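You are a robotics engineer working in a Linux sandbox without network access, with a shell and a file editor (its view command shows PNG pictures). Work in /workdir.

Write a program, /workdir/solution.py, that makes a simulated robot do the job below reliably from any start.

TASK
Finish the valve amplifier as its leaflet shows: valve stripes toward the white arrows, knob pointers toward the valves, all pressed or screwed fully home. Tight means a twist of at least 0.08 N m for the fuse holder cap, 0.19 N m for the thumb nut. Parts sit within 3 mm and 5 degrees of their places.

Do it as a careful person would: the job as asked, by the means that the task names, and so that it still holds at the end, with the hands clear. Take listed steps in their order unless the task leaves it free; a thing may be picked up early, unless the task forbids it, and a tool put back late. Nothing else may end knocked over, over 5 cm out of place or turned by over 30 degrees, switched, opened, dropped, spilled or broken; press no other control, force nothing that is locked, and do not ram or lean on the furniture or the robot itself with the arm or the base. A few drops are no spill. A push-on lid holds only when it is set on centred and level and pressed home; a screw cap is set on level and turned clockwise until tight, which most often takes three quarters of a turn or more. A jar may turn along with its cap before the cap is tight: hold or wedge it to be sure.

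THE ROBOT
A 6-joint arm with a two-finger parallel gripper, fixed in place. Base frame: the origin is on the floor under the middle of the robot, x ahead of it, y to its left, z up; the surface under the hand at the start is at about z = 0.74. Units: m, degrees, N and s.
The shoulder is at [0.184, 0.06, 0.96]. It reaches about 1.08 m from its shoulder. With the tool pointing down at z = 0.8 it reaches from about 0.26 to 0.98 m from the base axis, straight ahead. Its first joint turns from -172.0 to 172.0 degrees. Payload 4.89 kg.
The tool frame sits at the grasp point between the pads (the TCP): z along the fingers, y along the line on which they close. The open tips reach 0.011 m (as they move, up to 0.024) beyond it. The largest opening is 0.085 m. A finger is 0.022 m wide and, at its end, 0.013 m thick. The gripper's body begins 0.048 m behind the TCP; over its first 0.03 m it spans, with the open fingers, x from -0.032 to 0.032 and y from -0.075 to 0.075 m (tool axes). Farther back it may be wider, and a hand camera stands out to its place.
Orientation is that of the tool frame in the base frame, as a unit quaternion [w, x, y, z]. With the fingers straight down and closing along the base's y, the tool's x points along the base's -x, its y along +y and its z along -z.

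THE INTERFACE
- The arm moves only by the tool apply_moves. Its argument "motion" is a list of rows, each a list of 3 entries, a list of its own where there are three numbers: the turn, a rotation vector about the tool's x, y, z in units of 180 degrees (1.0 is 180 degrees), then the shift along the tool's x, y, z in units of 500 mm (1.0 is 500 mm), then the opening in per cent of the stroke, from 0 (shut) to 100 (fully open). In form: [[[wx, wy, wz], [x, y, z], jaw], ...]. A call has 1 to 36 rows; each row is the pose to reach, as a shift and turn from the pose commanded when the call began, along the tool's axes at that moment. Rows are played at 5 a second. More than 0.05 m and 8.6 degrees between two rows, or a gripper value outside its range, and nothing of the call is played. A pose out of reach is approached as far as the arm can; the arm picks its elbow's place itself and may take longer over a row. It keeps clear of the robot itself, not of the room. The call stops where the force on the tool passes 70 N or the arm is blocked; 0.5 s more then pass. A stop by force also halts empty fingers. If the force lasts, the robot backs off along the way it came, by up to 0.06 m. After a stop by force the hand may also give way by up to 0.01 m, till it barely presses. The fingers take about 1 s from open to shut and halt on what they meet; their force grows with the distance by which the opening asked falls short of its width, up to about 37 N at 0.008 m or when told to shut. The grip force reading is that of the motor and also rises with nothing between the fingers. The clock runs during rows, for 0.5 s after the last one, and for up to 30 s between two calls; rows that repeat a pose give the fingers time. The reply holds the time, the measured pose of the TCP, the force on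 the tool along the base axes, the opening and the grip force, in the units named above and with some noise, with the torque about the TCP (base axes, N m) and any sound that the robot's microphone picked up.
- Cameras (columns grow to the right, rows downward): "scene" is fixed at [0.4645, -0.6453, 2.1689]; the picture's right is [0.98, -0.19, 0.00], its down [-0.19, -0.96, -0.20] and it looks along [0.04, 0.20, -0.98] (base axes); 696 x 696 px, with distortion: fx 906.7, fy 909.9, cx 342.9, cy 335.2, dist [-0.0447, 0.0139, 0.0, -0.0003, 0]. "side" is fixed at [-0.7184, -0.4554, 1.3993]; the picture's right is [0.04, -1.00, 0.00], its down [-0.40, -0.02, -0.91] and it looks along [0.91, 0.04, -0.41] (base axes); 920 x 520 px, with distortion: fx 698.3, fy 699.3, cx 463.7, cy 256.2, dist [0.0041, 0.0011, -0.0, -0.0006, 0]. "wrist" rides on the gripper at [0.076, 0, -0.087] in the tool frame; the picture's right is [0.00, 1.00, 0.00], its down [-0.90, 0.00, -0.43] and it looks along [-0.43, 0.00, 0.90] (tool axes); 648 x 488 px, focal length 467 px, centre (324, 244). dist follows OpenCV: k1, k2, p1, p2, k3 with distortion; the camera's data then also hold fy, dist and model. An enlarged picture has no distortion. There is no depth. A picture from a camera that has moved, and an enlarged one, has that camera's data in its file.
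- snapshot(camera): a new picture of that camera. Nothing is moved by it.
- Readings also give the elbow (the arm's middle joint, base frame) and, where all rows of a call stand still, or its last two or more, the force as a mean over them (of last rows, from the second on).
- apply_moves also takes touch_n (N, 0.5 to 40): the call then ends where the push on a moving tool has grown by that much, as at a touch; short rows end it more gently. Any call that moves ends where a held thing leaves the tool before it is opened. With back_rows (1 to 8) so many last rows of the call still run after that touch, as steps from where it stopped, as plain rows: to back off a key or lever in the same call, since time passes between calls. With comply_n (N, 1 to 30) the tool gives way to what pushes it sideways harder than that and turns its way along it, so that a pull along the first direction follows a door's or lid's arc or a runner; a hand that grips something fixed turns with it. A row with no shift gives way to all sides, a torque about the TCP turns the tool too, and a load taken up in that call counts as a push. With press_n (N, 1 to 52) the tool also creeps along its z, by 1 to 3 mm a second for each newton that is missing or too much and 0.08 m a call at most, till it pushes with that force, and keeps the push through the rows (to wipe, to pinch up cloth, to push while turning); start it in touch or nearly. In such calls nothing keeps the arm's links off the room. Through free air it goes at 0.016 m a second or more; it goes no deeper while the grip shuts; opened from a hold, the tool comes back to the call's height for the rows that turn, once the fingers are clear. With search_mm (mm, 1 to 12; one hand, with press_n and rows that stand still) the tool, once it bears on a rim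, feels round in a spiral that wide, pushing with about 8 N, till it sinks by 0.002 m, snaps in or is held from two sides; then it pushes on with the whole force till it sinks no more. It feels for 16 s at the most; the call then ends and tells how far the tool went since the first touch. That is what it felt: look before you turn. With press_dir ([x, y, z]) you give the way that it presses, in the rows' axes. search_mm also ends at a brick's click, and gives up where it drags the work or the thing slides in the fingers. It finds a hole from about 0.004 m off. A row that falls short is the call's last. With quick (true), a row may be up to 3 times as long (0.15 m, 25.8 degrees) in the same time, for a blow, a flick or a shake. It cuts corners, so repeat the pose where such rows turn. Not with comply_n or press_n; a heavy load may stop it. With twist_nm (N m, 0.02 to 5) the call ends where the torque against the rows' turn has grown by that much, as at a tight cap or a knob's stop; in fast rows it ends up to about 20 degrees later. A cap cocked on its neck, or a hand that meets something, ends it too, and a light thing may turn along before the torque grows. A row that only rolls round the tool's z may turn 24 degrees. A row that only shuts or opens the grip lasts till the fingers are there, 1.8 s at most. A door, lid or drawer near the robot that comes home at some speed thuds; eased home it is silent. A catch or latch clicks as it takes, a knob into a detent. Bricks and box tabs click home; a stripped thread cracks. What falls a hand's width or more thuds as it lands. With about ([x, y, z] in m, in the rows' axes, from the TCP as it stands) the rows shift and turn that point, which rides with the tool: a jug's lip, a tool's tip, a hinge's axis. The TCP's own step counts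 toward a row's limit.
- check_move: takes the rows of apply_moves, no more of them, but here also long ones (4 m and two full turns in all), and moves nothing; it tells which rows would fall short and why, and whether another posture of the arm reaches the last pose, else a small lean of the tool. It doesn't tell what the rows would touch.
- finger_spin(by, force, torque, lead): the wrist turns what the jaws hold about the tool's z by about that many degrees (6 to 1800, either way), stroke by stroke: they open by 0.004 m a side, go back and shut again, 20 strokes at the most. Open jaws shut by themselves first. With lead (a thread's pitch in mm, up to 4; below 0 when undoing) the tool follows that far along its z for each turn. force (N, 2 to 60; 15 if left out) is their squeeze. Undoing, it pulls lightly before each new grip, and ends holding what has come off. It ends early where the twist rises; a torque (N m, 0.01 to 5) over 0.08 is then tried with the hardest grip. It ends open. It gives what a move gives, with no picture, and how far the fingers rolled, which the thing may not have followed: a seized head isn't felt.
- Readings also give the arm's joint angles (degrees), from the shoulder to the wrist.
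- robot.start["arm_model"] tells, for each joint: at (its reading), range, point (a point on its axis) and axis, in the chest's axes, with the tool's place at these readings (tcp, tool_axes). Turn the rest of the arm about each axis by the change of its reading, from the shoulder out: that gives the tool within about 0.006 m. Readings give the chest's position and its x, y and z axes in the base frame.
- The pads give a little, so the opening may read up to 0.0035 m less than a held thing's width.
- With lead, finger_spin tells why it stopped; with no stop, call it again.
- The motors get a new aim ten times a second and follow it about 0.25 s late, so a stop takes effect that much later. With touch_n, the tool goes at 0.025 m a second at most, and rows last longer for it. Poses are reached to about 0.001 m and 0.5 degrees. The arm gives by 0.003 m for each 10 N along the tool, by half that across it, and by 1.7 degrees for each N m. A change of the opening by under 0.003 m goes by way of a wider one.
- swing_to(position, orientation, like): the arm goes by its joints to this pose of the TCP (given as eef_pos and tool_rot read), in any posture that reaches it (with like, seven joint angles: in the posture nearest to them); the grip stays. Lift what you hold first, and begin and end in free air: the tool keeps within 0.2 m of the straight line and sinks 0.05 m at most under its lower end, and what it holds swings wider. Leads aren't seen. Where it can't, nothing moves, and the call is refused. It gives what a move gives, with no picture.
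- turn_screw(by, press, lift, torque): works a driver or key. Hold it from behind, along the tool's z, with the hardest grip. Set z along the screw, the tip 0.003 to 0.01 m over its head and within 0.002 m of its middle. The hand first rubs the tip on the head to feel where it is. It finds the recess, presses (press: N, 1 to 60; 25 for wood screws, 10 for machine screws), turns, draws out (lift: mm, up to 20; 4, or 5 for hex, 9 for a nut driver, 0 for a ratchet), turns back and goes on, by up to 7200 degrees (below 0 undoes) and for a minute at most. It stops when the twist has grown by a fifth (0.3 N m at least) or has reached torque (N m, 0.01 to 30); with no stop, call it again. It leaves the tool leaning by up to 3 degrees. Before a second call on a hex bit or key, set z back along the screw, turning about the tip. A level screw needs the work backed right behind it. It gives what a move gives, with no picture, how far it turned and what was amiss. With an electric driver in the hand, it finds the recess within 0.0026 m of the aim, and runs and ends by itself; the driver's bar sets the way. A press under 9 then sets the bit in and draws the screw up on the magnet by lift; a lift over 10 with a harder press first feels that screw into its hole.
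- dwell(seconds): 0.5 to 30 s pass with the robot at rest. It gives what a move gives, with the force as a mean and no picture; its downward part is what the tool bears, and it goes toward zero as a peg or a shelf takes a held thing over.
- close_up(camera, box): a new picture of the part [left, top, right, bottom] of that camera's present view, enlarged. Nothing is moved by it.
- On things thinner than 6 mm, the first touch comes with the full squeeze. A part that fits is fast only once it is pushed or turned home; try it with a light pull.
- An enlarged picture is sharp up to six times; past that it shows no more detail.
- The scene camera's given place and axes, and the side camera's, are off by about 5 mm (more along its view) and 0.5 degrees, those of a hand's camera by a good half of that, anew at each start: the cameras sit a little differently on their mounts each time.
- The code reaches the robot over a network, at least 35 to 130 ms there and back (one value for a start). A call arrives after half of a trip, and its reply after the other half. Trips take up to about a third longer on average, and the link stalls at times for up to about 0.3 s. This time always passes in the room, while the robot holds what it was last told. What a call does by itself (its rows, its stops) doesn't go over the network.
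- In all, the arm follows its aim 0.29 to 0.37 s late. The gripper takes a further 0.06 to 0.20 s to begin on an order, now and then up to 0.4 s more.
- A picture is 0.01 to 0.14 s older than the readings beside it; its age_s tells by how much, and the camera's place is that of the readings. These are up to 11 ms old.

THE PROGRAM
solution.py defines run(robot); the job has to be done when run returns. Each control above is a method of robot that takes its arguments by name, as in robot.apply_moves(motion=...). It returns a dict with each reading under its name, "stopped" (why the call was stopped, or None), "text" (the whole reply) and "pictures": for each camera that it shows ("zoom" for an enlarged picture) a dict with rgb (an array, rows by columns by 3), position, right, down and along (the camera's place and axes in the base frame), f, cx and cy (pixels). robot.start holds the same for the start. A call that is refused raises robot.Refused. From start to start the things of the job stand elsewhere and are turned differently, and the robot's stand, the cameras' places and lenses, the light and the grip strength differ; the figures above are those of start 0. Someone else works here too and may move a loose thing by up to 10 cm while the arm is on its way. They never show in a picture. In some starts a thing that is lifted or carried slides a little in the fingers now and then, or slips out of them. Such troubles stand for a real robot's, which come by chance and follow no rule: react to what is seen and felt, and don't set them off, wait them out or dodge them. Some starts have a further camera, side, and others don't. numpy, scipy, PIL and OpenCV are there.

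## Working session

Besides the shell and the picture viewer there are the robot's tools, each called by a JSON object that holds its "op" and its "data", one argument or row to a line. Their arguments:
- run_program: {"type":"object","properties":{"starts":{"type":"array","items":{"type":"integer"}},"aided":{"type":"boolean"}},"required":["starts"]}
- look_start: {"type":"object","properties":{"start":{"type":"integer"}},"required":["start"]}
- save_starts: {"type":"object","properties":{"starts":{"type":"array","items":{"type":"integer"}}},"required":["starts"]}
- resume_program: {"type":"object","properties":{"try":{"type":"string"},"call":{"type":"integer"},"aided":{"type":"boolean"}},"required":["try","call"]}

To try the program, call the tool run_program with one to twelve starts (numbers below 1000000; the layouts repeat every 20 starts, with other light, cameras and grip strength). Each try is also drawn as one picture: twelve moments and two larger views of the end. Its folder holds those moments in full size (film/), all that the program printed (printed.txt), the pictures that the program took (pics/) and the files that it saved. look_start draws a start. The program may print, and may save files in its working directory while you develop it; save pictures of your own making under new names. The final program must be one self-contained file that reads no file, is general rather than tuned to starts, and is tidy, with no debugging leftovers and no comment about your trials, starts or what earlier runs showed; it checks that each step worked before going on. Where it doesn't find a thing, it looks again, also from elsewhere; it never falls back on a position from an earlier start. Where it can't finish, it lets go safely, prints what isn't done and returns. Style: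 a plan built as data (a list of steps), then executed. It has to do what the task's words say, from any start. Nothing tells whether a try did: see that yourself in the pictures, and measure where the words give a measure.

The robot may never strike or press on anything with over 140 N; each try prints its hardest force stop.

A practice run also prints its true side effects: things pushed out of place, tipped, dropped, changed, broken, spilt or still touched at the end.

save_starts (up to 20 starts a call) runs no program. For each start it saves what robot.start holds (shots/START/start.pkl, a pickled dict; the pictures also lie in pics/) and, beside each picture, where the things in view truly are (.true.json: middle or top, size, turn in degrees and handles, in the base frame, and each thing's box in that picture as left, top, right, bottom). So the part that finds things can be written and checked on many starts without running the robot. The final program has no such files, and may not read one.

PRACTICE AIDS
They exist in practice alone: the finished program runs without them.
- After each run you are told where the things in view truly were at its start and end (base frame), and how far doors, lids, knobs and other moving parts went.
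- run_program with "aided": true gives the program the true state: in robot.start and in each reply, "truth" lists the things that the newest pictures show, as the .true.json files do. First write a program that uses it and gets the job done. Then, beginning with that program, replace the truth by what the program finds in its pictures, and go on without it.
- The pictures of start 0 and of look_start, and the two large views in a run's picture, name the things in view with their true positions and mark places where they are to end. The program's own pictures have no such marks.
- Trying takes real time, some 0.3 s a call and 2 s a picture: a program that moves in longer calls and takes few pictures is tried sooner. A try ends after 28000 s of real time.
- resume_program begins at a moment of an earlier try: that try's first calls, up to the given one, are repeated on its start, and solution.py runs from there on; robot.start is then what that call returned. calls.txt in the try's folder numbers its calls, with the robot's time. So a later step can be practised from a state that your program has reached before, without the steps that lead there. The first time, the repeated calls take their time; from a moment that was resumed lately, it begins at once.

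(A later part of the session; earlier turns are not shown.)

```bash
cd /workdir; cat src/d_room.py src/d_stray.py
```

```text
# ---------------------------------------------------------------- room for the hand

CAMERA_PLACE = np.array([76.2, 0.0, -86.7])
CAMERA_LEAN = 25.45


def tip_length(width):
    """How far the finger tips reach beyond the TCP at an opening."""
    return np.sqrt(57.15 ** 2 - (width / 2 - 4.9) ** 2) - 32.5


def hand_slabs(width, opening):
    """The hand as boxes: least x, greatest x, half of y, and the underside's height over the TCP."""
    tip = tip_length(width)
    return np.array([(-11, 11, opening / 2 + 13, -tip), (-13, 13, opening / 2 + 22, 24 - tip),
                     (-14, 14, opening / 2 + 31, 36 - tip), (-8, 8, min(opening / 2 + 38, 77), 35 - tip),
                     (-18, 18, 75, 34), (-30, 30, 32, 52), (-37, 37, 30, 82), (-55, -30, 22, 82), (30, 100, 17, 78)])


def hand_cloud(width, opening):
    """Points on the hand's surface, in the tool's axes."""
    points = []
    for low, high, half, under in hand_slabs(width, opening):
        spans = ((low, high), (-half, half), (-60 if under < 50 else -142, -under))
        x, y, z = np.meshgrid(*(np.linspace(a, b, int((b - a) / 5) + 2) for a, b in spans))
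        points.append(np.stack([x, y, z], -1)[(x == low) | (x == high) | (abs(y) == half) | (z == -under)])
    return np.vstack(points)


def underside(points):
    """The lowest of the points that lie above each other."""
    points = points[np.argsort(points[:, 2])]
    return points[np.unique(np.rint(points[:, :2] / 2) @ [1000, 1], return_index=True)[1]]


def clearance(columns, tcp, heading, width, opening):
    """The least gap between the hand and upright columns (x, y, radius, top) on its way down to the TCP's place."""
    columns = columns[np.hypot(*(columns[:, :2] - tcp[:2]).T) < 150]
    if not len(columns):
        return 50.0
    x, y = ((columns[:, :2] - tcp[:2]) @ pointing_down(heading)[:2, :2]).T
    low, high, half, under = hand_slabs(width, opening).T[:, :, None]
    dx, dy = np.maximum(low - x, x - high), abs(y) - half
    aside = np.hypot(np.maximum(dx, 0), np.maximum(dy, 0)) + np.minimum(np.maximum(dx, dy), 0) - columns[:, 2]
    return float(np.maximum(aside, tcp[2] + under - columns[:, 3]).min())


def in_sight(columns, tcp, heading, target):
    """Whether the hand camera has a free line to the target."""
    line = np.linspace(tcp + pointing_down(heading) @ CAMERA_PLACE, target, 30)[:, None]
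    columns = columns[np.hypot(*(columns[:, :2] - tcp[:2]).T) < 100]
    return not ((np.linalg.norm(line[..., :2] - columns[:, :2], axis=2) < columns[:, 2] + 10) & (line[..., 2] < columns[:, 3])).any()


def block(frame, left, right, front, back, top):
    """A box as many thin columns."""
    x, y = (a.ravel() for a in np.meshgrid(np.linspace(left, right, int((right - left) / 6) + 2),
                                           np.linspace(front, back, int((back - front) / 6) + 2)))
    points = frame.world(x, y, top)
    return np.c_[points[:, :2], np.zeros(len(x)), points[:, 2]]


def part_columns(kind, base):
    tiers = {SHORT_VALVE: ((15, 58), (10, 64)), TALL_VALVE: ((16, 80), (10, 86)),
             RECTIFIER: ((21, 66), (17, 78), (14, 98))}.get(kind, ((kind.radius + 0.5, kind.height),))
    return np.array([(base[0], base[1], radius, base[2] + top) for radius, top in tiers])


def chassis_columns(chassis):
    fixtures = ([(*xy, 16, SOCKET_TOP) for xy in SOCKETS] + [(*xy, 6, 76) for xy in SHAFTS + [LAMP]]
                + [(*xy, 6, POST_SHOULDER) for xy in POSTS] + [(*xy, 3, POST_TOP) for xy in POSTS]
                + [(*HOLDER, 10, 81), (-8, 69, 16, 107)] + [(128, y, 6, 62) for y in (-92, -98, -104)])
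    x, y, radius, top = np.array(fixtures, float).T
    tops = chassis.world(x, y, top)
    return np.vstack([np.c_[tops[:, :2], radius, tops[:, 2]], block(chassis, -180, 180, -89, 101, DECK),
                      block(chassis, -152, -48, 47, 103, 112), block(chassis, 38, 157, 47, 103, 112)])


def leaflet_columns(leaflet):
    points = leaflet.world(*leaflet_points(*(a.ravel() for a in np.meshgrid(np.arange(-210, 211, 10), np.arange(5, 300, 10)))).T)
    return np.c_[points[:, :2], np.full(len(points), 5.0), points[:, 2]]


# ---------------------------------------------------------------- finding a part that has fallen

class Relief:
    """The heights of upright columns (x, y, radius, top) as a map around a place on the table."""

    STEP, CELLS = 2.0, 800

    def __init__(self, middle, columns):
        self.corner = middle[:2] - self.STEP * self.CELLS / 2
        heights = np.full((self.CELLS, self.CELLS), middle[2], np.float32)
        for column in columns[np.argsort(columns[:, 3])]:
            cv2.circle(heights, self.cell(column).tolist(), int(round(column[2] / self.STEP)), column[3], -1)
        self.maps = {0: cv2.morphologyEx(heights, cv2.MORPH_CLOSE, np.ones((5, 5), np.uint8))}

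    def cell(self, points):
        return np.clip(np.rint((points[..., :2] - self.corner) / self.STEP), 0, self.CELLS - 1).astype(int)

    def top(self, points, radius=0):
        """The greatest height within that distance of each point, or the least for a radius below zero."""
        if radius not in self.maps:
            disc = cv2.getStructuringElement(cv2.MORPH_ELLIPSE, (2 * int(abs(radius) / self.STEP) + 1,) * 2)
            self.maps[radius] = (cv2.dilate if radius > 0 else cv2.erode)(self.maps[0], disc)
        cell = self.cell(points)
        return self.maps[radius][cell[..., 1], cell[..., 0]]

    def lift(self, points, radius):
        """How far a set of points has to rise to be above everything within that distance."""
        return (self.top(points, radius) - points[..., 2]).max(-1)

    def hides(self, points, eye):
        ray = (eye - points) / (eye[2] - points[..., 2:])
        return np.any([self.top(points + rise * ray) > points[..., 2] + rise for rise in np.geomspace(6, 150, 14)], 0)

    def shade(self, view, middle):
        """Marks what is hidden around a point as unseen."""
        rows, cols = np.indices(view.clear.shape)[:, ::4, ::4]
        rays = np.dstack([(np.dstack([cols, rows]) - view.centre) / view.focal, np.ones(rows.shape)]) @ view.axes.T
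        hidden = self.hides(view.place + rays * (middle[2] - view.place[2]) / np.minimum(rays[..., 2:], -0.1), view.place)
        view.clear &= cv2.resize((~hidden).astype(np.uint8), view.clear.shape[::-1])


def painted_over(view, bodies):
    """A copy of a view in which convex bodies are replaced by their surroundings."""
    copy = View(view.picture, view.mount)
    for corners in bodies:
        cover(copy, corners)
    copy.rgb = cv2.inpaint(view.rgb, 1 - copy.clear, 2, cv2.INPAINT_TELEA)
    return copy


def new_spots(pairs, kind, relief, area):
    """Places at which pairs of old and new views show something new in the part's colour, the likeliest first."""
    size = min(kind.radius, 16.0)
    points = area.world(*grid(520, 290, 2.0))
    points[..., 2] = relief.top(points) + min(size, 0.7 * kind.height)
    total, weight = 0.0, 0.0
    for old, new in pairs:
        seen = new.shows(points) & old.sees(points)
        seen[seen] = ~relief.hides(points[seen], new.place)
        before, now = (view.colours(points, cv2.GaussianBlur(view.rgb, (0, 0), 1.2)) for view in (old, new))
        light, red, yellow = tints(now, before)
        change = np.clip(np.sqrt(light ** 2 + 4 * red ** 2 + 4 * yellow ** 2) / 0.25 - 0.5, 0, 1)
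        total, weight = total + seen * change * likeness(now, table_grey(old), kind.tint), weight + seen
    score = cv2.GaussianBlur((total / (weight + 0.7)).astype(np.float32), (0, 0), 7.5 if kind is CAN else 0.25 * size)
    peaks = (score == ndimage.maximum_filter(score, 25)) & (score > 0.08)
    return points[peaks][np.argsort(-score[peaks])]


class Shape:
    """A round part as edges that can be sought in any attitude.

    profile: (radius, height) from bottom to top; bands: further rings that show on its side.
    tinted: heights at which it has its colour; plain: a ring (radius, height) on its side that has not.
    waist: the range of heights at which it can be gripped; fair: the least rating of a true pose.
    Each edge point has the normals of two faces. A crease shows where either face does, a smooth point
    only on the silhouette.
    """

    def __init__(self, profile, bands, tinted, waist, fair, plain=None):
        profile = np.array(profile, float)
        steps = np.diff(profile, axis=0)
        faces = steps[:, ::-1] * [1, -1] / np.linalg.norm(steps, axis=1, keepdims=True)
        rings = [(ring, (1, 0), (1, 0), False) for ring in bands]
        for ring, before, after in zip(profile, np.vstack([faces[:1], faces]), np.vstack([faces, faces[-1:]])):
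            smooth = 0.85 < before @ after < 0.9999
            rings.append((ring, (before + after) / 2 if smooth else before, after, smooth))
        pieces, angles = [], np.arange(9.0, 360.0, 18.0)
        for ring, first, second, smooth in rings:
            points, onward, first, second = (ring_points(0.0, np.eye(3), *pair, angles + turn)
                                             for pair, turn in ((ring, 0), (ring, 1), (first, 0), (second, 0)))
            pieces.append((points, onward - points, np.stack([first, second], 1), [smooth] * len(points)))
        for low, high, face in zip(profile, profile[1:], faces):
            for side in (-1, 1) if face[0] > 0.5 else ():
                points, onward = line_points(np.array([(0, *low), (0, *high)]) * [1, side, 1])
                normals = np.tile([0, side * face[0], face[1]], (len(points), 2, 1))
                pieces.append((points, onward - points, normals, [True] * len(points)))
        self.points, self.tangents, self.normals, self.smooth = (np.concatenate(piece) for piece in zip(*pieces))
        self.tinted, self.waist = np.array(tinted, float), np.arange(*waist)
        self.plain = None if plain is None else ring_points(0.0, np.eye(3), *plain, np.arange(-45, 46, 15))
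        self.height, self.fair = profile[:, 1].max(), fair

    def toward(self, view, bases, axes):
        """For each pose: its frame spun to face the camera, as rows, and how well each edge point shows."""
        sight = unit(view.place - bases)
        side = unit(np.cross(axes, sight))
        frames = np.stack([np.cross(side, axes), side, axes], 1)
        first, second = np.einsum('nij,nj->ni', frames, sight) @ self.normals.transpose(1, 2, 0)
        return frames, np.clip(np.where(self.smooth, 1.5 - 7 * abs(first), 6 * np.maximum(first, second)), 0, 1)


KNOB_SHAPE = Shape(((3.4, 0), (11.8, 0), (11.6, 17), (10.6, 19), (10.3, 19)), (), (5, 10, 14), (2, 17), 0.33)
SHAPES = {
    RED_KNOB: KNOB_SHAPE, BLACK_KNOB: KNOB_SHAPE,
    JEWEL: Shape(((6.3, 0), (9.6, 0), (9.6, 11.5), (9.3, 13.5), (8.7, 15), (7.9, 16.4), (6.8, 17.7), (4, 19.4), (0.5, 20)),
                 [(9.6, 4.3)], (10, 13, 16), (1, 13), 0.28, plain=(9.6, 2.2)),
    CAP: Shape(((7.2, 0), (10.8, 0), (10.8, 28), (9.7, 29), (9.4, 29)), (), (7, 14, 22), (2, 28), 0.33),
    NUT: Shape(((3.25, 0), (7, 0), (7, 5), (12.65, 5), (12.65, 14.8), (3.25, 14.8)), (), (7, 10, 13), (5, 16), 0.3),
    CAN: Shape(((18, 0), (19, 0), (19, 84), (8, 84)), (), (), (10, 75), 0.35),
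    SHORT_VALVE: Shape(((9, 1), (15, 1), (15, 17), (13.8, 17), (13.8, 55), (12, 60), (8, 63), (0.5, 64)),
                       ((11.45, 25.2), (11.45, 46)), (5, 9, 13), (30, 55), 0.25),
    TALL_VALVE: Shape(((9, 1), (16, 1), (16, 20.5), (15.5, 20.5), (15.5, 77), (13.5, 82), (9, 85), (0.5, 86)),
                      ((11.45, 29.1), (11.45, 68)), (5, 10, 15), (35, 75), 0.25),
    RECTIFIER: Shape(((9, 1), (16.6, 1), (16.6, 20.5), (15, 20.5), (21, 50), (21, 62), (14, 80), (14, 90), (12, 94.5),
                      (8, 97), (0.5, 98)), ((11.45, 29.1), (11.45, 80)), (5, 10, 15), (50, 63), 0.19)}


def edge_map(view, middle, blur):
    """For each pixel the direction of its edge, as the cosine and sine of twice the angle, and whether it is seen."""
    logs = np.log(view.smoothed(middle, blur) + 10.0)
    dx, dy = (cv2.Sobel(logs, cv2.CV_32F, *axis, scale=blur / view.grain(middle) / 8) for axis in ((1, 0), (0, 1)))
    xx, yy, xy = (dx * dx).mean(2), (dy * dy).mean(2), (dx * dy).mean(2)
    power = xx + yy + 0.04 ** 2
    return np.dstack([(xx - yy) / power, 2 * xy / power, np.ones_like(power)]) * view.clear[..., None]


def rate_poses(shape, views, edge_maps, tint_maps, relief, middles, axes):
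    """How well the pictures bear out each pose: up to 1 for its edges, less for a wrong colour or a place inside things."""
    bases = middles - axes * shape.height / 2
    gain, count, wrong = 0.0, 0.0, 0.0
    for view, edges, tint in zip(views, edge_maps, tint_maps):
        frames, shown = shape.toward(view, bases, axes)
        local = (middles.mean(0) - view.place) @ view.axes
        flatten = view.axes[:, :2] - np.outer(view.axes[:, 2], local[:2] / local[2])
        dx, dy = np.moveaxis(shape.tangents @ (frames @ flatten), -1, 0)
        points = bases[:, None] + shape.points @ frames
        cos, sin, seen = np.moveaxis(view.colours(points, edges), -1, 0)
        gain += (shown * (cos * (dy * dy - dx * dx) - 2 * sin * dx * dy) / (dx * dx + dy * dy + 1e-12)).sum(1)
        count += (shown * (0.2 + 0.6 * seen)).sum(1) + 0.1 * len(shape.points)
        if len(shape.tinted):
            wrong += view.colours(bases[:, None] + shape.tinted[:, None] * axes[:, None], tint).mean(1)
        if shape.plain is not None:
            ring = bases[:, None] + shape.plain @ frames
            wrong += (view.shows(ring) - view.colours(ring, tint)).clip(0, 1).mean(1)
    sunk = np.clip(relief.top(points, -4) - points[..., 2] - 1, 0, 3).mean(1)
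    standing = np.clip(1 - np.hypot(*axes[:, :2].T) / 0.3, 0, 1)
    return gain / count - 0.3 * wrong / len(views) - 0.3 * sunk + 0.05 * standing


def fit_pose(views, kind, around, relief, grey):
    """The pose of a part that lies at a place in any attitude: its score, its base and its axis."""
    shape, rng, count = SHAPES[kind], np.random.default_rng(0), 10000
    tint_maps = [(1 - likeness(view.smoothed(around, 1.0), grey, kind.tint)) * view.clear for view in views]
    axes = unit(rng.normal(size=(count, 3)) * rng.choice([(1, 1, 1), (1, 1, 0.1), (0.1, 0.1, 1)], count, p=(0.45, 0.45, 0.1)))
    heights = rng.uniform(0, shape.height, (count, 1))
    if len(shape.tinted):
        heights[::2] = shape.tinted.mean()
    middles = around + rng.normal(0, 6, (count, 3)) + axes * (shape.height / 2 - heights)
    for blur, keep, rounds in ((2.5, 40, 5), (1.2, 12, 8), (0.5, 3, 12)):
        rate = partial(rate_poses, shape, views, [edge_map(view, around, blur) for view in views], tint_maps, relief)
        best = []
        for i in np.argsort(-rate(middles, axes))[:1500]:
            gaps = np.linalg.norm(middles[best] - middles[i], axis=1) + shape.height * np.linalg.norm(axes[best] - axes[i], axis=1) / 2
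            if len(best) < keep and (gaps > 2 * blur).all():
                best.append(i)
        middles, axes = np.tile(middles[best], (2, 1)), np.vstack([axes[best], -axes[best]])
        for k in range(rounds):
            shifts, turns = np.linspace(0, 2 * blur * 0.82 ** k, 24)[:, None, None] * rng.normal(size=(2, 24, len(axes), 3))
            tried, turned = (middles + shifts).reshape(-1, 3), unit(axes + turns / (0.4 * max(shape.height, 24))).reshape(-1, 3)
            scores = rate(tried, turned).reshape(24, -1)
            picks = scores.argmax(0) * len(axes) + np.arange(len(axes))
            middles, axes, scores = tried[picks], turned[picks], scores.max(0)
    i = np.argmax(scores)
    return scores[i], middles[i] - axes[i] * shape.height / 2, axes[i]
```

```bash
cd /workdir; cat src/e_arm.py src/f_bench.py
```

```text
# ---------------------------------------------------------------- the arm

STROKE = 85.0
WRIST_LIMIT, SWING_LIMIT, INNER_REACH = 165.0, 103.0, 300.0
ARM_LENGTH, WRIST_LENGTH, WRIST_ASIDE, WRIST_AHEAD = 817.0, 242.0, 134.0, 100.0
EASE = np.array([16.0, 10.0, 7.0, 5.0, 4.0, 3.0, 2.0, 1.0, 0.0])


def cover_fingers(view, place, axes, width):
    tip = tip_length(width)
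    for side in (-1, 1):
        pad = box_corners((-11.5, width / 2 - 0.3, tip - 38), (11.5, width / 2 + 8, tip + 0.5))
        link = box_corners((-16, width / 2 - 0.3, tip - 62), (16, width / 2 + 32, tip - 40))
        cover(view, place + (np.vstack([pad, link]) * [1, side, 1]) @ axes.T)


class Arm:
    """Moves the tool to poses of the base frame and takes pictures with the hand camera."""

    def __init__(self, robot):
        self.robot = robot
        self.mount = np.zeros(6)
        self.bias = np.zeros(3)
        self.offsets = []
        self.heard = ''
        self.read(robot.start)
        self.jaw = min(self.width, STROKE)
        self.resume()
        model = robot.start['arm_model']
        chest = np.array(robot.start['chest axes']).T
        self.pivot = 1000.0 * (robot.start['chest position'] + chest @ model['point'][0])

    def wrist_joints(self, place, axes):
        """The middles of the wrist's three joints with the tool at this pose, from the hand to the forearm."""
        last = place - WRIST_LENGTH * axes[:, 2]
        spread = np.degrees(np.arccos(WRIST_ASIDE / max(apart(last, self.pivot), WRIST_ASIDE)))
        aside = direction(bearing(last - self.pivot) + spread)
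        second = last - WRIST_AHEAD * unit(np.cross(axes[:, 2], aside))
        return np.array([last, second, second - WRIST_ASIDE * aside])

    def spare_reach(self, place, axes):
        """How far the elbow is from being stretched out with the tool at this pose."""
        return ARM_LENGTH - np.linalg.norm(self.wrist_joints(place, axes)[-1] - self.pivot)

    def within_reach(self, place, axes):
        """The place, shifted as far as is needed to keep the elbow bent and the arm off the robot's body."""
        place = np.array(place, float)
        for _ in range(100):
            last, second, first = self.wrist_joints(place, axes)
            outward, swing = bearing(last - self.pivot), wrap(bearing(second - first) - 90.0)
            if self.spare_reach(place, axes) < 10:
                place -= 5 * direction(outward)
            elif apart(last, self.pivot) < INNER_REACH:
                place += 5 * direction(outward)
            elif abs(swing) > SWING_LIMIT:
                place -= 5 * np.sign(swing) * direction(outward + 90.0)
            else:
                break
        return place

    def read(self, reply):
        self.reply = reply
        w, x, y, z = reply['tool_rot']
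        self.axes = Rotation.from_quat([x, y, z, w]).as_matrix()
        self.place = 1000.0 * np.array(reply['eef_pos']) - self.bias
        self.force = np.array(reply['contact_force'])
        self.twist = reply['wrist_torque'][2]
        self.roll = reply['joint angles'][-1]
        self.width = 1000.0 * reply['gripper_width']
        lines = reply.get('text', '').splitlines()
        self.stopped = reply.get('stopped') or ' '.join(line for line in lines if line.startswith('out of reach'))
        self.slipped = 'left the tool' in self.stopped
        self.heard += ''.join(line + ' ' for line in lines if line.startswith('heard'))

    def resume(self):
        """Takes the measured pose as the commanded one."""
        self.aim, self.aim_axes = self.place.copy(), self.axes.copy()

    def wrist_turn(self, place, heading):
        """The last joint's angle at such a pose, not wrapped beyond what the shortest turn gives."""
        swing = wrap(bearing(place - self.pivot) - bearing(self.place - self.pivot))
        return wrap(self.roll + swing - (heading - self.heading))

    def allows(self, place, heading):
        return abs(self.wrist_turn(place, heading)) < WRIST_LIMIT

    @property
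    def upright(self):
        """The hand's axes with z up and x along the heading."""
        return self.axes * [-1, 1, -1]

    @property
    def heading(self):
        return bearing(self.aim_axes[:, 1]) - 90.0

    @property
    def lean(self):
        return float(np.degrees(np.arcsin(self.aim_axes[2, 0])))

    def play(self, poses, **options):
        """Runs through poses (place, axes), in as many calls as they need. False if a call was stopped."""
        for first in range(0, len(poses), 36):
            part = poses[first:first + 36]
            rows = [[list(Rotation.from_matrix(self.aim_axes.T @ axes).as_rotvec() / np.pi),
                     list(self.aim_axes.T @ (place - self.aim) / 500.0),
                     float(np.clip(100.0 * self.jaw / STROKE, 0.0, 100.0))] for place, axes in part]
            self.read(self.robot.apply_moves(motion=rows, **options))
            if self.stopped:
                self.resume()
                if self.slipped:
                    raise Trouble('the part slipped out of the fingers')
                return False
            self.aim, self.aim_axes = part[-1]
        return True

    def route(self, stops, step=45.0, ease=True):
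        """Poses along straight lines through stops (place, heading, lean), easing into the last."""
        poses = []
        here = np.r_[self.aim, 0.0, self.lean]
        for k, (place, heading, lean) in enumerate(stops):
            swing = wrap(bearing(place - self.pivot) - bearing(self.place - self.pivot))
            there = np.r_[place, self.roll + swing - self.wrist_turn(place, heading), lean]
            length = np.linalg.norm(there[:3] - here[:3])
            tail = EASE[EASE < length] / length if ease and k == len(stops) - 1 and length > 2 else np.zeros(1)
            count = int(max(1, np.ceil(length / step), np.ceil(np.linalg.norm(there[3:] - here[3:]) / 8.0)))
            if length < 0.01 and np.allclose(there, here, atol=0.01) and k < len(stops) - 1:
                continue
            for j, share in enumerate(np.r_[np.arange(1, count + 1) / count * (1 - tail[0]), 1 - tail[1:]]):
                turn = here[3:] + (there[3:] - here[3:]) * min((j + 1) / count, 1.0)
                poses.append((here[:3] + share * (there[:3] - here[:3]), pointing_down(self.heading + turn[0], turn[1])))
            here = there
        return poses

    def move(self, place=None, heading=None, lean=0.0, step=45.0, ease=True, **options):
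        stop = (self.aim if place is None else np.array(place, float), self.heading if heading is None else heading, lean)
        return self.play(self.route([stop], step, ease), **options)

    def climb(self, place, heading, lean, level):
        """Stops from a place up to a level: straight up as far as the arm reaches, then drawn inward."""
        axes = pointing_down(heading, lean)
        top = at_height(place, level)
        while top[2] > place[2] and self.spare_reach(top, axes) < 10:
            top[2] -= 5
        return [(top, heading, lean), (self.within_reach(at_height(place, level), axes), heading, lean)]

    def travel(self, place, heading, lean=0.0, level=None, ease=True):
        """Up to a safe level, across, and down to the place, where the tool comes to rest."""
        level = max(level, place[2])
        stops = self.climb(self.aim, self.heading, self.lean, level) if self.aim[2] < level - 1 else []
        if place[2] < level - 1:
            stops += self.climb(place, heading, lean, level)[::-1]
        poses = []
        for there, axes in self.route(stops + [(np.array(place, float), heading, lean)], ease=ease):
            there = self.within_reach(there, axes) if there[2] > level - 1 else there
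            here = poses[-1][0] if poses else self.aim
            if np.linalg.norm(there - here) > 49:
                poses.append(((here + there) / 2, axes))
            poses.append((there, axes))
        if not self.play(poses if ease else poses + poses[-1:] * 3):
            raise Trouble('the arm was stopped on its way: ' + self.stopped)

    def feel(self, place, force, step=4.0, beyond=0.0, way=-UP):
        """Goes straight down to a place, and that far beyond it, until something resists with that force.

        A stop short of the place is tried again, as long as that gains ground. Gives the way that is left.
        """
        axes = self.aim_axes
        left = np.inf
        for _ in range(6):
            length = (place - self.aim) @ way
            start, span = place - length * way, max(length + beyond, 0.0)
            count = int(np.ceil(span / step)) + 1
            free = self.play([(start + way * span * k / count, axes) for k in range(1, count + 1)], touch_n=force)
            before, left = left, (place - self.place) @ way
            if free or left < 1.5 or before - left < 0.5:
                break
        return left

    def settle(self, place, heading, lean=0.0):
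        """Nudges the tool until it reads the pose."""
        axes = pointing_down(heading, lean)
        for _ in range(6):
            error = place - self.place
            turn = Rotation.from_matrix(axes @ self.axes.T).as_rotvec(degrees=True)
            if abs(error[:2]).max() < 0.55 and abs(error[2]) < 1.1 and abs(turn).max() < 0.6:
                break
            nudge = Rotation.from_rotvec(np.clip(0.6 * turn * (abs(turn) > 0.3), -4, 4), degrees=True).as_matrix()
            self.play([(self.aim + np.clip(0.6 * error, -10, 10), nudge @ self.aim_axes)])
        self.aim, self.aim_axes = np.array(place, float), axes

    def set_jaw(self, width, rows=1):
        self.jaw = width
        return self.play([(self.aim, self.aim_axes)] * rows)

    def search(self, force):
        """Feels round in a spiral until the held part sinks into its fitting."""
        self.play([(self.aim, self.aim_axes)] * 2, press_n=force, search_mm=5.0, press_dir=list(-UP @ self.aim_axes))
        self.resume()

    def turn(self, angle, step, sink=0.0, **options):
        """Turns the tool clockwise while it sinks by that much. False if it was stopped."""
        shares = np.linspace(0, 1, int(np.ceil(angle / step)) + 1)[1:]
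        return self.play([(self.aim - UP * sink * k, pointing_down(self.heading - angle * k)) for k in shares], **options)

    def look(self, box=None):
        """A picture of the hand camera, enlarged if a box is given."""
        if box is None:
            picture = self.robot.snapshot(camera='wrist')['pictures']['wrist']
        else:
            picture = self.robot.close_up(camera='wrist', box=[int(v) for v in box])['pictures']['zoom']
        self.offsets.append((self.axes, 1000.0 * (np.array(self.reply['eef_pos']) - picture['position'])))
        view = View(picture, self.mount)
        cover_fingers(view, self.place, self.axes, self.width)
        return view

    def look_at(self, middle, radius):
        """An enlarged picture of a ball in space."""
        lens = self.robot.start['pictures']['wrist']
        local = (middle - self.place) @ self.axes - CAMERA_PLACE
        down, right, along = Rotation.from_euler('y', CAMERA_LEAN, degrees=True).apply(local) * [-1, 1, 1]
        size = np.array(lens['rgb'].shape[1::-1])
        half = size * np.clip(lens['f'] * radius / along / size[1], 0.1, 0.5)
        centre = np.clip(lens['f'] * np.array([right, down]) / along + [lens['cx'], lens['cy']], half, size - half)
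        return self.look(np.r_[centre - half, centre + half])

    def learn_bias(self):
        """The pose reading has a small fixed offset against the camera's place; turning the tool reveals it."""
        rows = np.vstack([np.hstack([np.eye(3), -axes]) for axes, _ in self.offsets] + [0.05 * np.eye(6)])
        values = np.concatenate([offset + axes @ CAMERA_PLACE for axes, offset in self.offsets] + [np.zeros(6)])
        bias = np.linalg.lstsq(rows, values, rcond=None)[0][:3]
        self.aim = self.aim + self.bias - bias
        self.bias = bias
        self.read(self.reply)


def viewpoint(target, heading, lean, distance):
    """The tool's place from which the hand camera has the target in its middle at that distance."""
    axes = pointing_down(heading, lean)
    sight = axes @ [-np.sin(np.radians(CAMERA_LEAN)), 0.0, np.cos(np.radians(CAMERA_LEAN))]
    return np.asarray(target) - distance * sight - axes @ CAMERA_PLACE


# ---------------------------------------------------------------- the bench

SAFE_LEVEL = 245.0
FAINT_MARK = 0.15
LOOSE_STOCK = {RED_KNOB: 2, BLACK_KNOB: 2, JEWEL: 1, CAP: 1, NUT: 2, CAN: 2}
RACK_STOCK = {SHORT_VALVE: 2, TALL_VALVE: 2, RECTIFIER: 1, FUSE: 1}
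# Views as (x, y on the chassis, heading from its back, lean, distance).
CHASSIS_VIEWS = ((0, 0, 0, 0, 320), (-90, 0, 0, 0, 320), (-30, -90, 80, 0, 320), (30, 70, 80, 10, 320),
                 (0, 0, 30, 25, 320), (90, 0, 0, -12, 370), (-20, 70, -90, 0, 320), (20, -90, -90, 15, 320))
OVERVIEW = (0, 60, 0, 10, 480)
LEAFLET_VIEW = (0, 330, 0, -5, 600)
LOOSE_VIEWS = ((270, 40, -90, 5, 520), (290, -40, 0, 0, 450), (290, 150, 0, 0, 450))
MORE_LOOSE_VIEWS = ((250, -110, 70, 15, 380), (250, 210, 70, 15, 380), (380, 40, 70, 15, 420))
RACK_VIEWS = ((-300, 50, 80, 10, 470), (-320, 20, 0, 5, 520), (-300, 50, -80, 10, 520))


class Part:
    """A part: the middle of its base, and the direction of its stripe or pointer if it has one.

    It is `sure` if it is known to stand upright there.
    """

    def __init__(self, kind, base, mark=None, sure=True, axis=UP):
        self.kind, self.base, self.mark, self.sure, self.axis = kind, base, mark, sure, axis


class Bench:
    """What is known of the things on the table, and the looks that keep it up to date.

    `parts` wait on the table or in the rack; `fitted` are on the chassis, in its frame.
    `references` are the poses and pictures of the first survey, and `surveyed` the parts' bodies at that time.
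    """

    def __init__(self, arm):
        self.arm = arm
        self.chassis = self.rack = self.guard = self.leaflet = None
        self.parts, self.fitted, self.vacated = [], [], []
        self.references, self.surveyed, self.grey = [], None, None
        self.level = SAFE_LEVEL

    @property
    def back(self):
        return self.chassis.yaw + 90.0

    @property
    def table(self):
        return TABLE_GUESS if self.chassis is None else self.chassis.origin[2]

    def go(self, place, heading, lean=0.0, ease=True):
        self.arm.travel(place, heading, lean, self.table + self.level, ease)

    def face(self, target, heading, lean, distance):
        """Turns the hand camera to the target, from a safe height."""
        place = viewpoint(target, heading, lean, distance)
        place[2] = max(place[2], self.table + self.level)
        place = self.arm.within_reach(place, pointing_down(heading, lean))
        roll = self.arm.wrist_turn(place, heading)
        self.go(place, heading + roll - np.clip(roll, -WRIST_LIMIT, WRIST_LIMIT), lean, ease=False)

    def see(self, target, heading, lean, distance):
        self.face(target, heading, lean, distance)
        view = self.arm.look()
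        if self.surveyed is None:
            self.references.append((self.arm.aim, self.arm.heading, lean, view))
        return view

    def see_from(self, x, y, turn, lean, distance):
        return self.see(self.chassis.world(x, y), self.back + turn, lean, distance)

    def columns(self, around, radius=12.0):
        """Everything that the hand could meet, except what stands right at a place."""
        columns = [chassis_columns(self.chassis), leaflet_columns(self.leaflet), block(self.rack, *RACK_SPAN, -30, 30, RACK_TOP)]
        columns += [part_columns(part.kind, part.base) for part in self.parts]
        columns += [block(self.chassis, -168, 168, -27, 27, part.base[2] + GUARD_TOP) if part.kind is GUARD
                    else part_columns(part.kind, self.chassis.world(*part.base)) for part in self.fitted]
        if self.guard is not None:
            columns.append(block(self.guard, -168, 168, -27, 27, GUARD_TOP))
        columns = np.vstack(columns)
        return columns[(np.hypot(*(columns[:, :2] - around[:2]).T) > radius) | (columns[:, 2] == 0)]

    def relief(self):
        """The heights of all that is known, with the unsurveyed corner at the back right as out of bounds."""
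        return Relief(self.chassis.origin, np.vstack([self.columns(np.zeros(3)), block(self.chassis, 460, 760, 190, 490, 250)]))

    def bodies(self):
        """The corners of a convex body round each round part, whether it waits or is fitted."""
        things = [(part.kind, part.base) for part in self.parts]
        things += [(part.kind, self.chassis.world(*part.base)) for part in self.fitted if part.kind is not GUARD]
        return [np.vstack([ring_points(base, np.eye(3), kind.radius + 3, z, np.arange(0, 360, 30)) for z in (0, kind.height + 2)])
                for kind, base in things]

    def hide_furniture(self, view):
        """Marks the chassis, what is on it and the leaflet as not to be searched."""
        boxes = [((-182, -91, 0), (182, 103, DECK)), ((-152, 47, DECK), (157, 103, 112))]
        boxes += [((x - 6, y - 6, DECK), (x + 6, y + 6, POST_TOP)) for x, y in POSTS]
        for part in self.fitted:
            half = np.array([168 if part.kind is GUARD else part.kind.radius, part.kind.radius, 0])
            boxes.append((part.base - half, part.base + half + UP * part.kind.height))
        for low, high in boxes:
            cover(view, self.chassis.world(*box_corners(low, high).T))
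        if self.leaflet is not None:
            cover(view, self.leaflet.world(*leaflet_points(np.array([-210, 210, 210, -210]), np.array([0, 0, 297, 297])).T))
        return view

    def survey(self):
        self.find_chassis()
        self.grey = table_grey(self.see_from(*OVERVIEW))
        views = [self.see_from(*place) for place in LOOSE_VIEWS + (LEAFLET_VIEW,) + RACK_VIEWS[:1]]
        score, self.leaflet = find_leaflet([self.hide_furniture(view) for view in views], self.chassis)
        NOTE('leaflet', score, self.chassis.local(self.leaflet.origin), wrap(self.leaflet.yaw - self.chassis.yaw))
        self.find_rack(views[-1])
        self.find_guard(views[-1])
        self.find_loose(views[:3])
        self.surveyed = self.bodies()

    def find_chassis(self):
        """Finds the bare chassis and, from its pin holes, the hand camera's true mount."""
        arm = self.arm
        cameras, pictures = zip(*arm.robot.start['pictures'].items())
        for swing in (-35, 70, -35, None):
            for _, guess in sorted((spot_chassis(View(picture)) for picture in pictures), key=lambda found: -found[0]):
                _, chassis = spot_chassis(self.see(guess.world(0, 0, DECK), guess.yaw + 90, 10, 420))
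                if self.calibrate(chassis):
                    return
            if swing is not None:
                self.go(arm.pivot + rot_z(swing) @ (arm.aim - arm.pivot), arm.heading + swing, ease=False)
                pictures = [arm.robot.snapshot(camera=name)['pictures'][name] for name in cameras]
        raise Trouble('the chassis was not found')

    def calibrate(self, chassis):
        views = []
        for x, y, turn, lean, distance in CHASSIS_VIEWS:
            views.append(self.see(chassis.world(x, y, SOCKET_TOP), chassis.yaw + 90 + turn, lean, distance))
            if len(views) == 1 and len(pin_holes(views[0], chassis, 16)[0]) < 24:
                return False
        for reach in (16, 2):
            chassis, mount, error = adjust(views, [pin_holes(view, chassis, reach) for view in views], chassis)
        if error > 0.4:
            return False
        self.chassis, self.arm.mount = chassis, mount
        self.arm.learn_bias()
        return True

    def panel_fits(self, view):
        points, onward = (self.chassis.world(*edges.T) for edges in PANEL_EDGES)
        score, shift = edge_fit(view, points, onward, self.chassis.axes.T, 3.0)
        NOTE('panel', score, shift @ self.chassis.axes)
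        return score > 0.45 and np.linalg.norm(shift) < 1.0

    def check_chassis(self):
        if not self.panel_fits(self.arm.look()) and not self.panel_fits(self.see_from(*OVERVIEW)):
            raise Trouble('the chassis is not where it was')

    def follow_chassis(self):
        """Finds the chassis anew if it has been moved."""
        for turn in (0, 30, -30):
            view = self.see_from(0, 60, turn, 10, 480)
            if self.panel_fits(view):
                return
            _, rough = spot_chassis(view)
            score, chassis = fit_frame(view, Frame(at_height(rough.origin, self.table), rough.yaw), *PANEL_EDGES, reach=8.0)
            NOTE('chassis anew', score, self.chassis.local(chassis.origin), wrap(chassis.yaw - self.chassis.yaw))
            if score > 0.55:
                self.chassis = chassis
                return
        raise Trouble('the chassis was not found again')

    def find_again(self, kind):
        self.follow_chassis()
        if kind is GUARD:
            self.find_guard()
        elif kind in RACK_STOCK:
            self.find_rack()
        else:
            self.find_loose()

    def stock(self, kind):
        """How many parts of a kind are still to be fitted."""
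        return {**LOOSE_STOCK, **RACK_STOCK}[kind] - sum(part.kind is kind for part in self.fitted)

    def missing(self, kinds):
        return [kind for kind in kinds if sum(part.kind is kind for part in self.parts) < self.stock(kind)]

    def find_loose(self, views=None):
        """Finds the parts that stand on the table, with more looks if any is missing."""
        views = views or [self.see_from(*place) for place in LOOSE_VIEWS]
        area = Frame(self.chassis.world(290, 40), self.chassis.yaw)
        known = [part for part in self.parts if part.sure]
        for more in ((), MORE_LOOSE_VIEWS):
            views = [self.hide_furniture(view) for view in views + [self.see_from(*place) for place in more]]
            self.parts = [part for part in self.parts if part.kind not in LOOSE_STOCK]
            for kind in self.missing(LOOSE_STOCK):
                found = candidates(views, kind, area, 220, 300)[:self.stock(kind)]
                NOTE(kind.name, [(round(score, 2), self.chassis.local(base)[:2]) for score, base in found])
                for base in (base for score, base in found if score > 0.5):
                    unmoved = any(part.kind is kind and apart(part.base, base) < 6 for part in known)
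                    self.parts.append(Part(kind, base, sure=unmoved or self.surveyed is None))
            if not self.missing(LOOSE_STOCK):
                return

    def find_rack(self, view=None):
        """Finds the rack and what stands in it, with more looks if anything is missing."""
        for place in RACK_VIEWS:
            score, self.rack = find_rack(view or self.see_from(*place), Frame(self.chassis.world(-270, 40), self.back))
            view = None
            NOTE('rack', score)
            views = [self.see(self.rack.world(-20, 0, 30), self.rack.yaw + turn, -8, 350) for turn in (40, -40)]
            self.parts = [part for part in self.parts if part.kind not in RACK_STOCK]
            shifts = []
            for seat in RACK_SEATS:
                base = self.rack.world(seat, 0, RACK_TOP)
                kind = valve_kind(views, base)
                if kind in self.missing(RACK_STOCK):
                    fits = [pinpoint(seen, kind, base, 7.0) for seen in views]
                    score, found = max(fits, key=lambda fit: fit[0])
                    strength, mark = max(stripe(seen, kind, fit[1]) for seen, fit in zip(views, fits))
                    NOTE(kind.name, np.array([10 * fit[0] for fit in fits]), self.rack.local(found), strength, wrap(mark - self.rack.yaw - 180))
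                    if score > 0.38:
                        self.parts.append(Part(kind, found, mark, sure=strength > FAINT_MARK))
                        shifts.append(found - base)
            if shifts:
                self.rack = Frame(self.rack.origin + np.median(shifts, 0), self.rack.yaw)
            self.parts += [Part(FUSE, self.rack.world(RACK_FUSE, 0, 4.0))] * self.stock(FUSE)
            if not self.missing(RACK_STOCK):
                return

    def find_guard(self, view=None):
        for place in RACK_VIEWS:
            score, guard = find_guard(view or self.see_from(*place), Frame(self.chassis.world(-360, 40), self.back), 200, range(-40, 41, 4))
            view = None
            NOTE('guard', score)
            if score > 0.45:
                self.guard = guard
                return
        view = self.see_from(*OVERVIEW)
        score, guard = max((find_guard(view, Frame(self.chassis.world(0, 0, top - GUARD_TOP + 3), self.chassis.yaw), 20, range(-8, 9, 4))
                            for top in (POST_SHOULDER, POST_TOP)), key=lambda found: found[0])
        NOTE('guard on the posts', score, self.chassis.local(guard.origin))
        self.guard = guard if score > 0.45 else None

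    def changes(self, kind):
        """Repeats the survey's looks. Gives the places where something new has the colour of a kind of part."""
        pairs = []
        for place, heading, lean, old in self.references:
            self.go(place, heading, lean, ease=False)
            new = self.arm.look()
            old.remount(self.arm.mount)
            for corners in self.bodies():
                cover(new, corners)
            pairs.append((painted_over(old, self.surveyed), new))
        return new_spots(pairs, kind, self.relief(), Frame(self.chassis.world(0, 40), self.chassis.yaw))

    def locate(self, kind, around):
        """Looks from four sides at a part that lies near a place in any attitude. Gives the match, 1 being fair, and the part."""
        relief, views = self.relief(), []
        for turn in (135, 45, -45, -135):
            self.face(around, self.back + turn, -8, 370)
            views.append(self.arm.look_at(around, max(kind.height, 45)))
            relief.shade(views[-1], around)
        score, base, axis = fit_pose(views, kind, around, relief, self.grey)
        mark = max(stripe(view, kind, base) for view in views)[1] if kind in RACK_STOCK else None
        NOTE('locate', kind.name, score, self.chassis.local(around), self.chassis.local(base), np.degrees(np.arccos(axis[2])), mark)
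        return score / SHAPES[kind].fair, Part(kind, base, mark, axis=axis)

    def find_stray(self, kind):
        """Finds a part that has fallen or been moved: first where it is believed to be, then anywhere. None if it is not found."""
        for part in [part for part in self.parts if part.kind is kind and not part.sure]:
            self.parts.remove(part)
            match, stray = self.locate(kind, part.base + UP * min(kind.radius, kind.height / 2))
            if match > 1.2:
                return stray
        best, found = 1.0, None
        for spot in self.changes(kind)[:4]:
            match, stray = self.locate(kind, spot)
            if match > best:
                best, found = match, stray
            if best > 1.4:
                break
        return found
```

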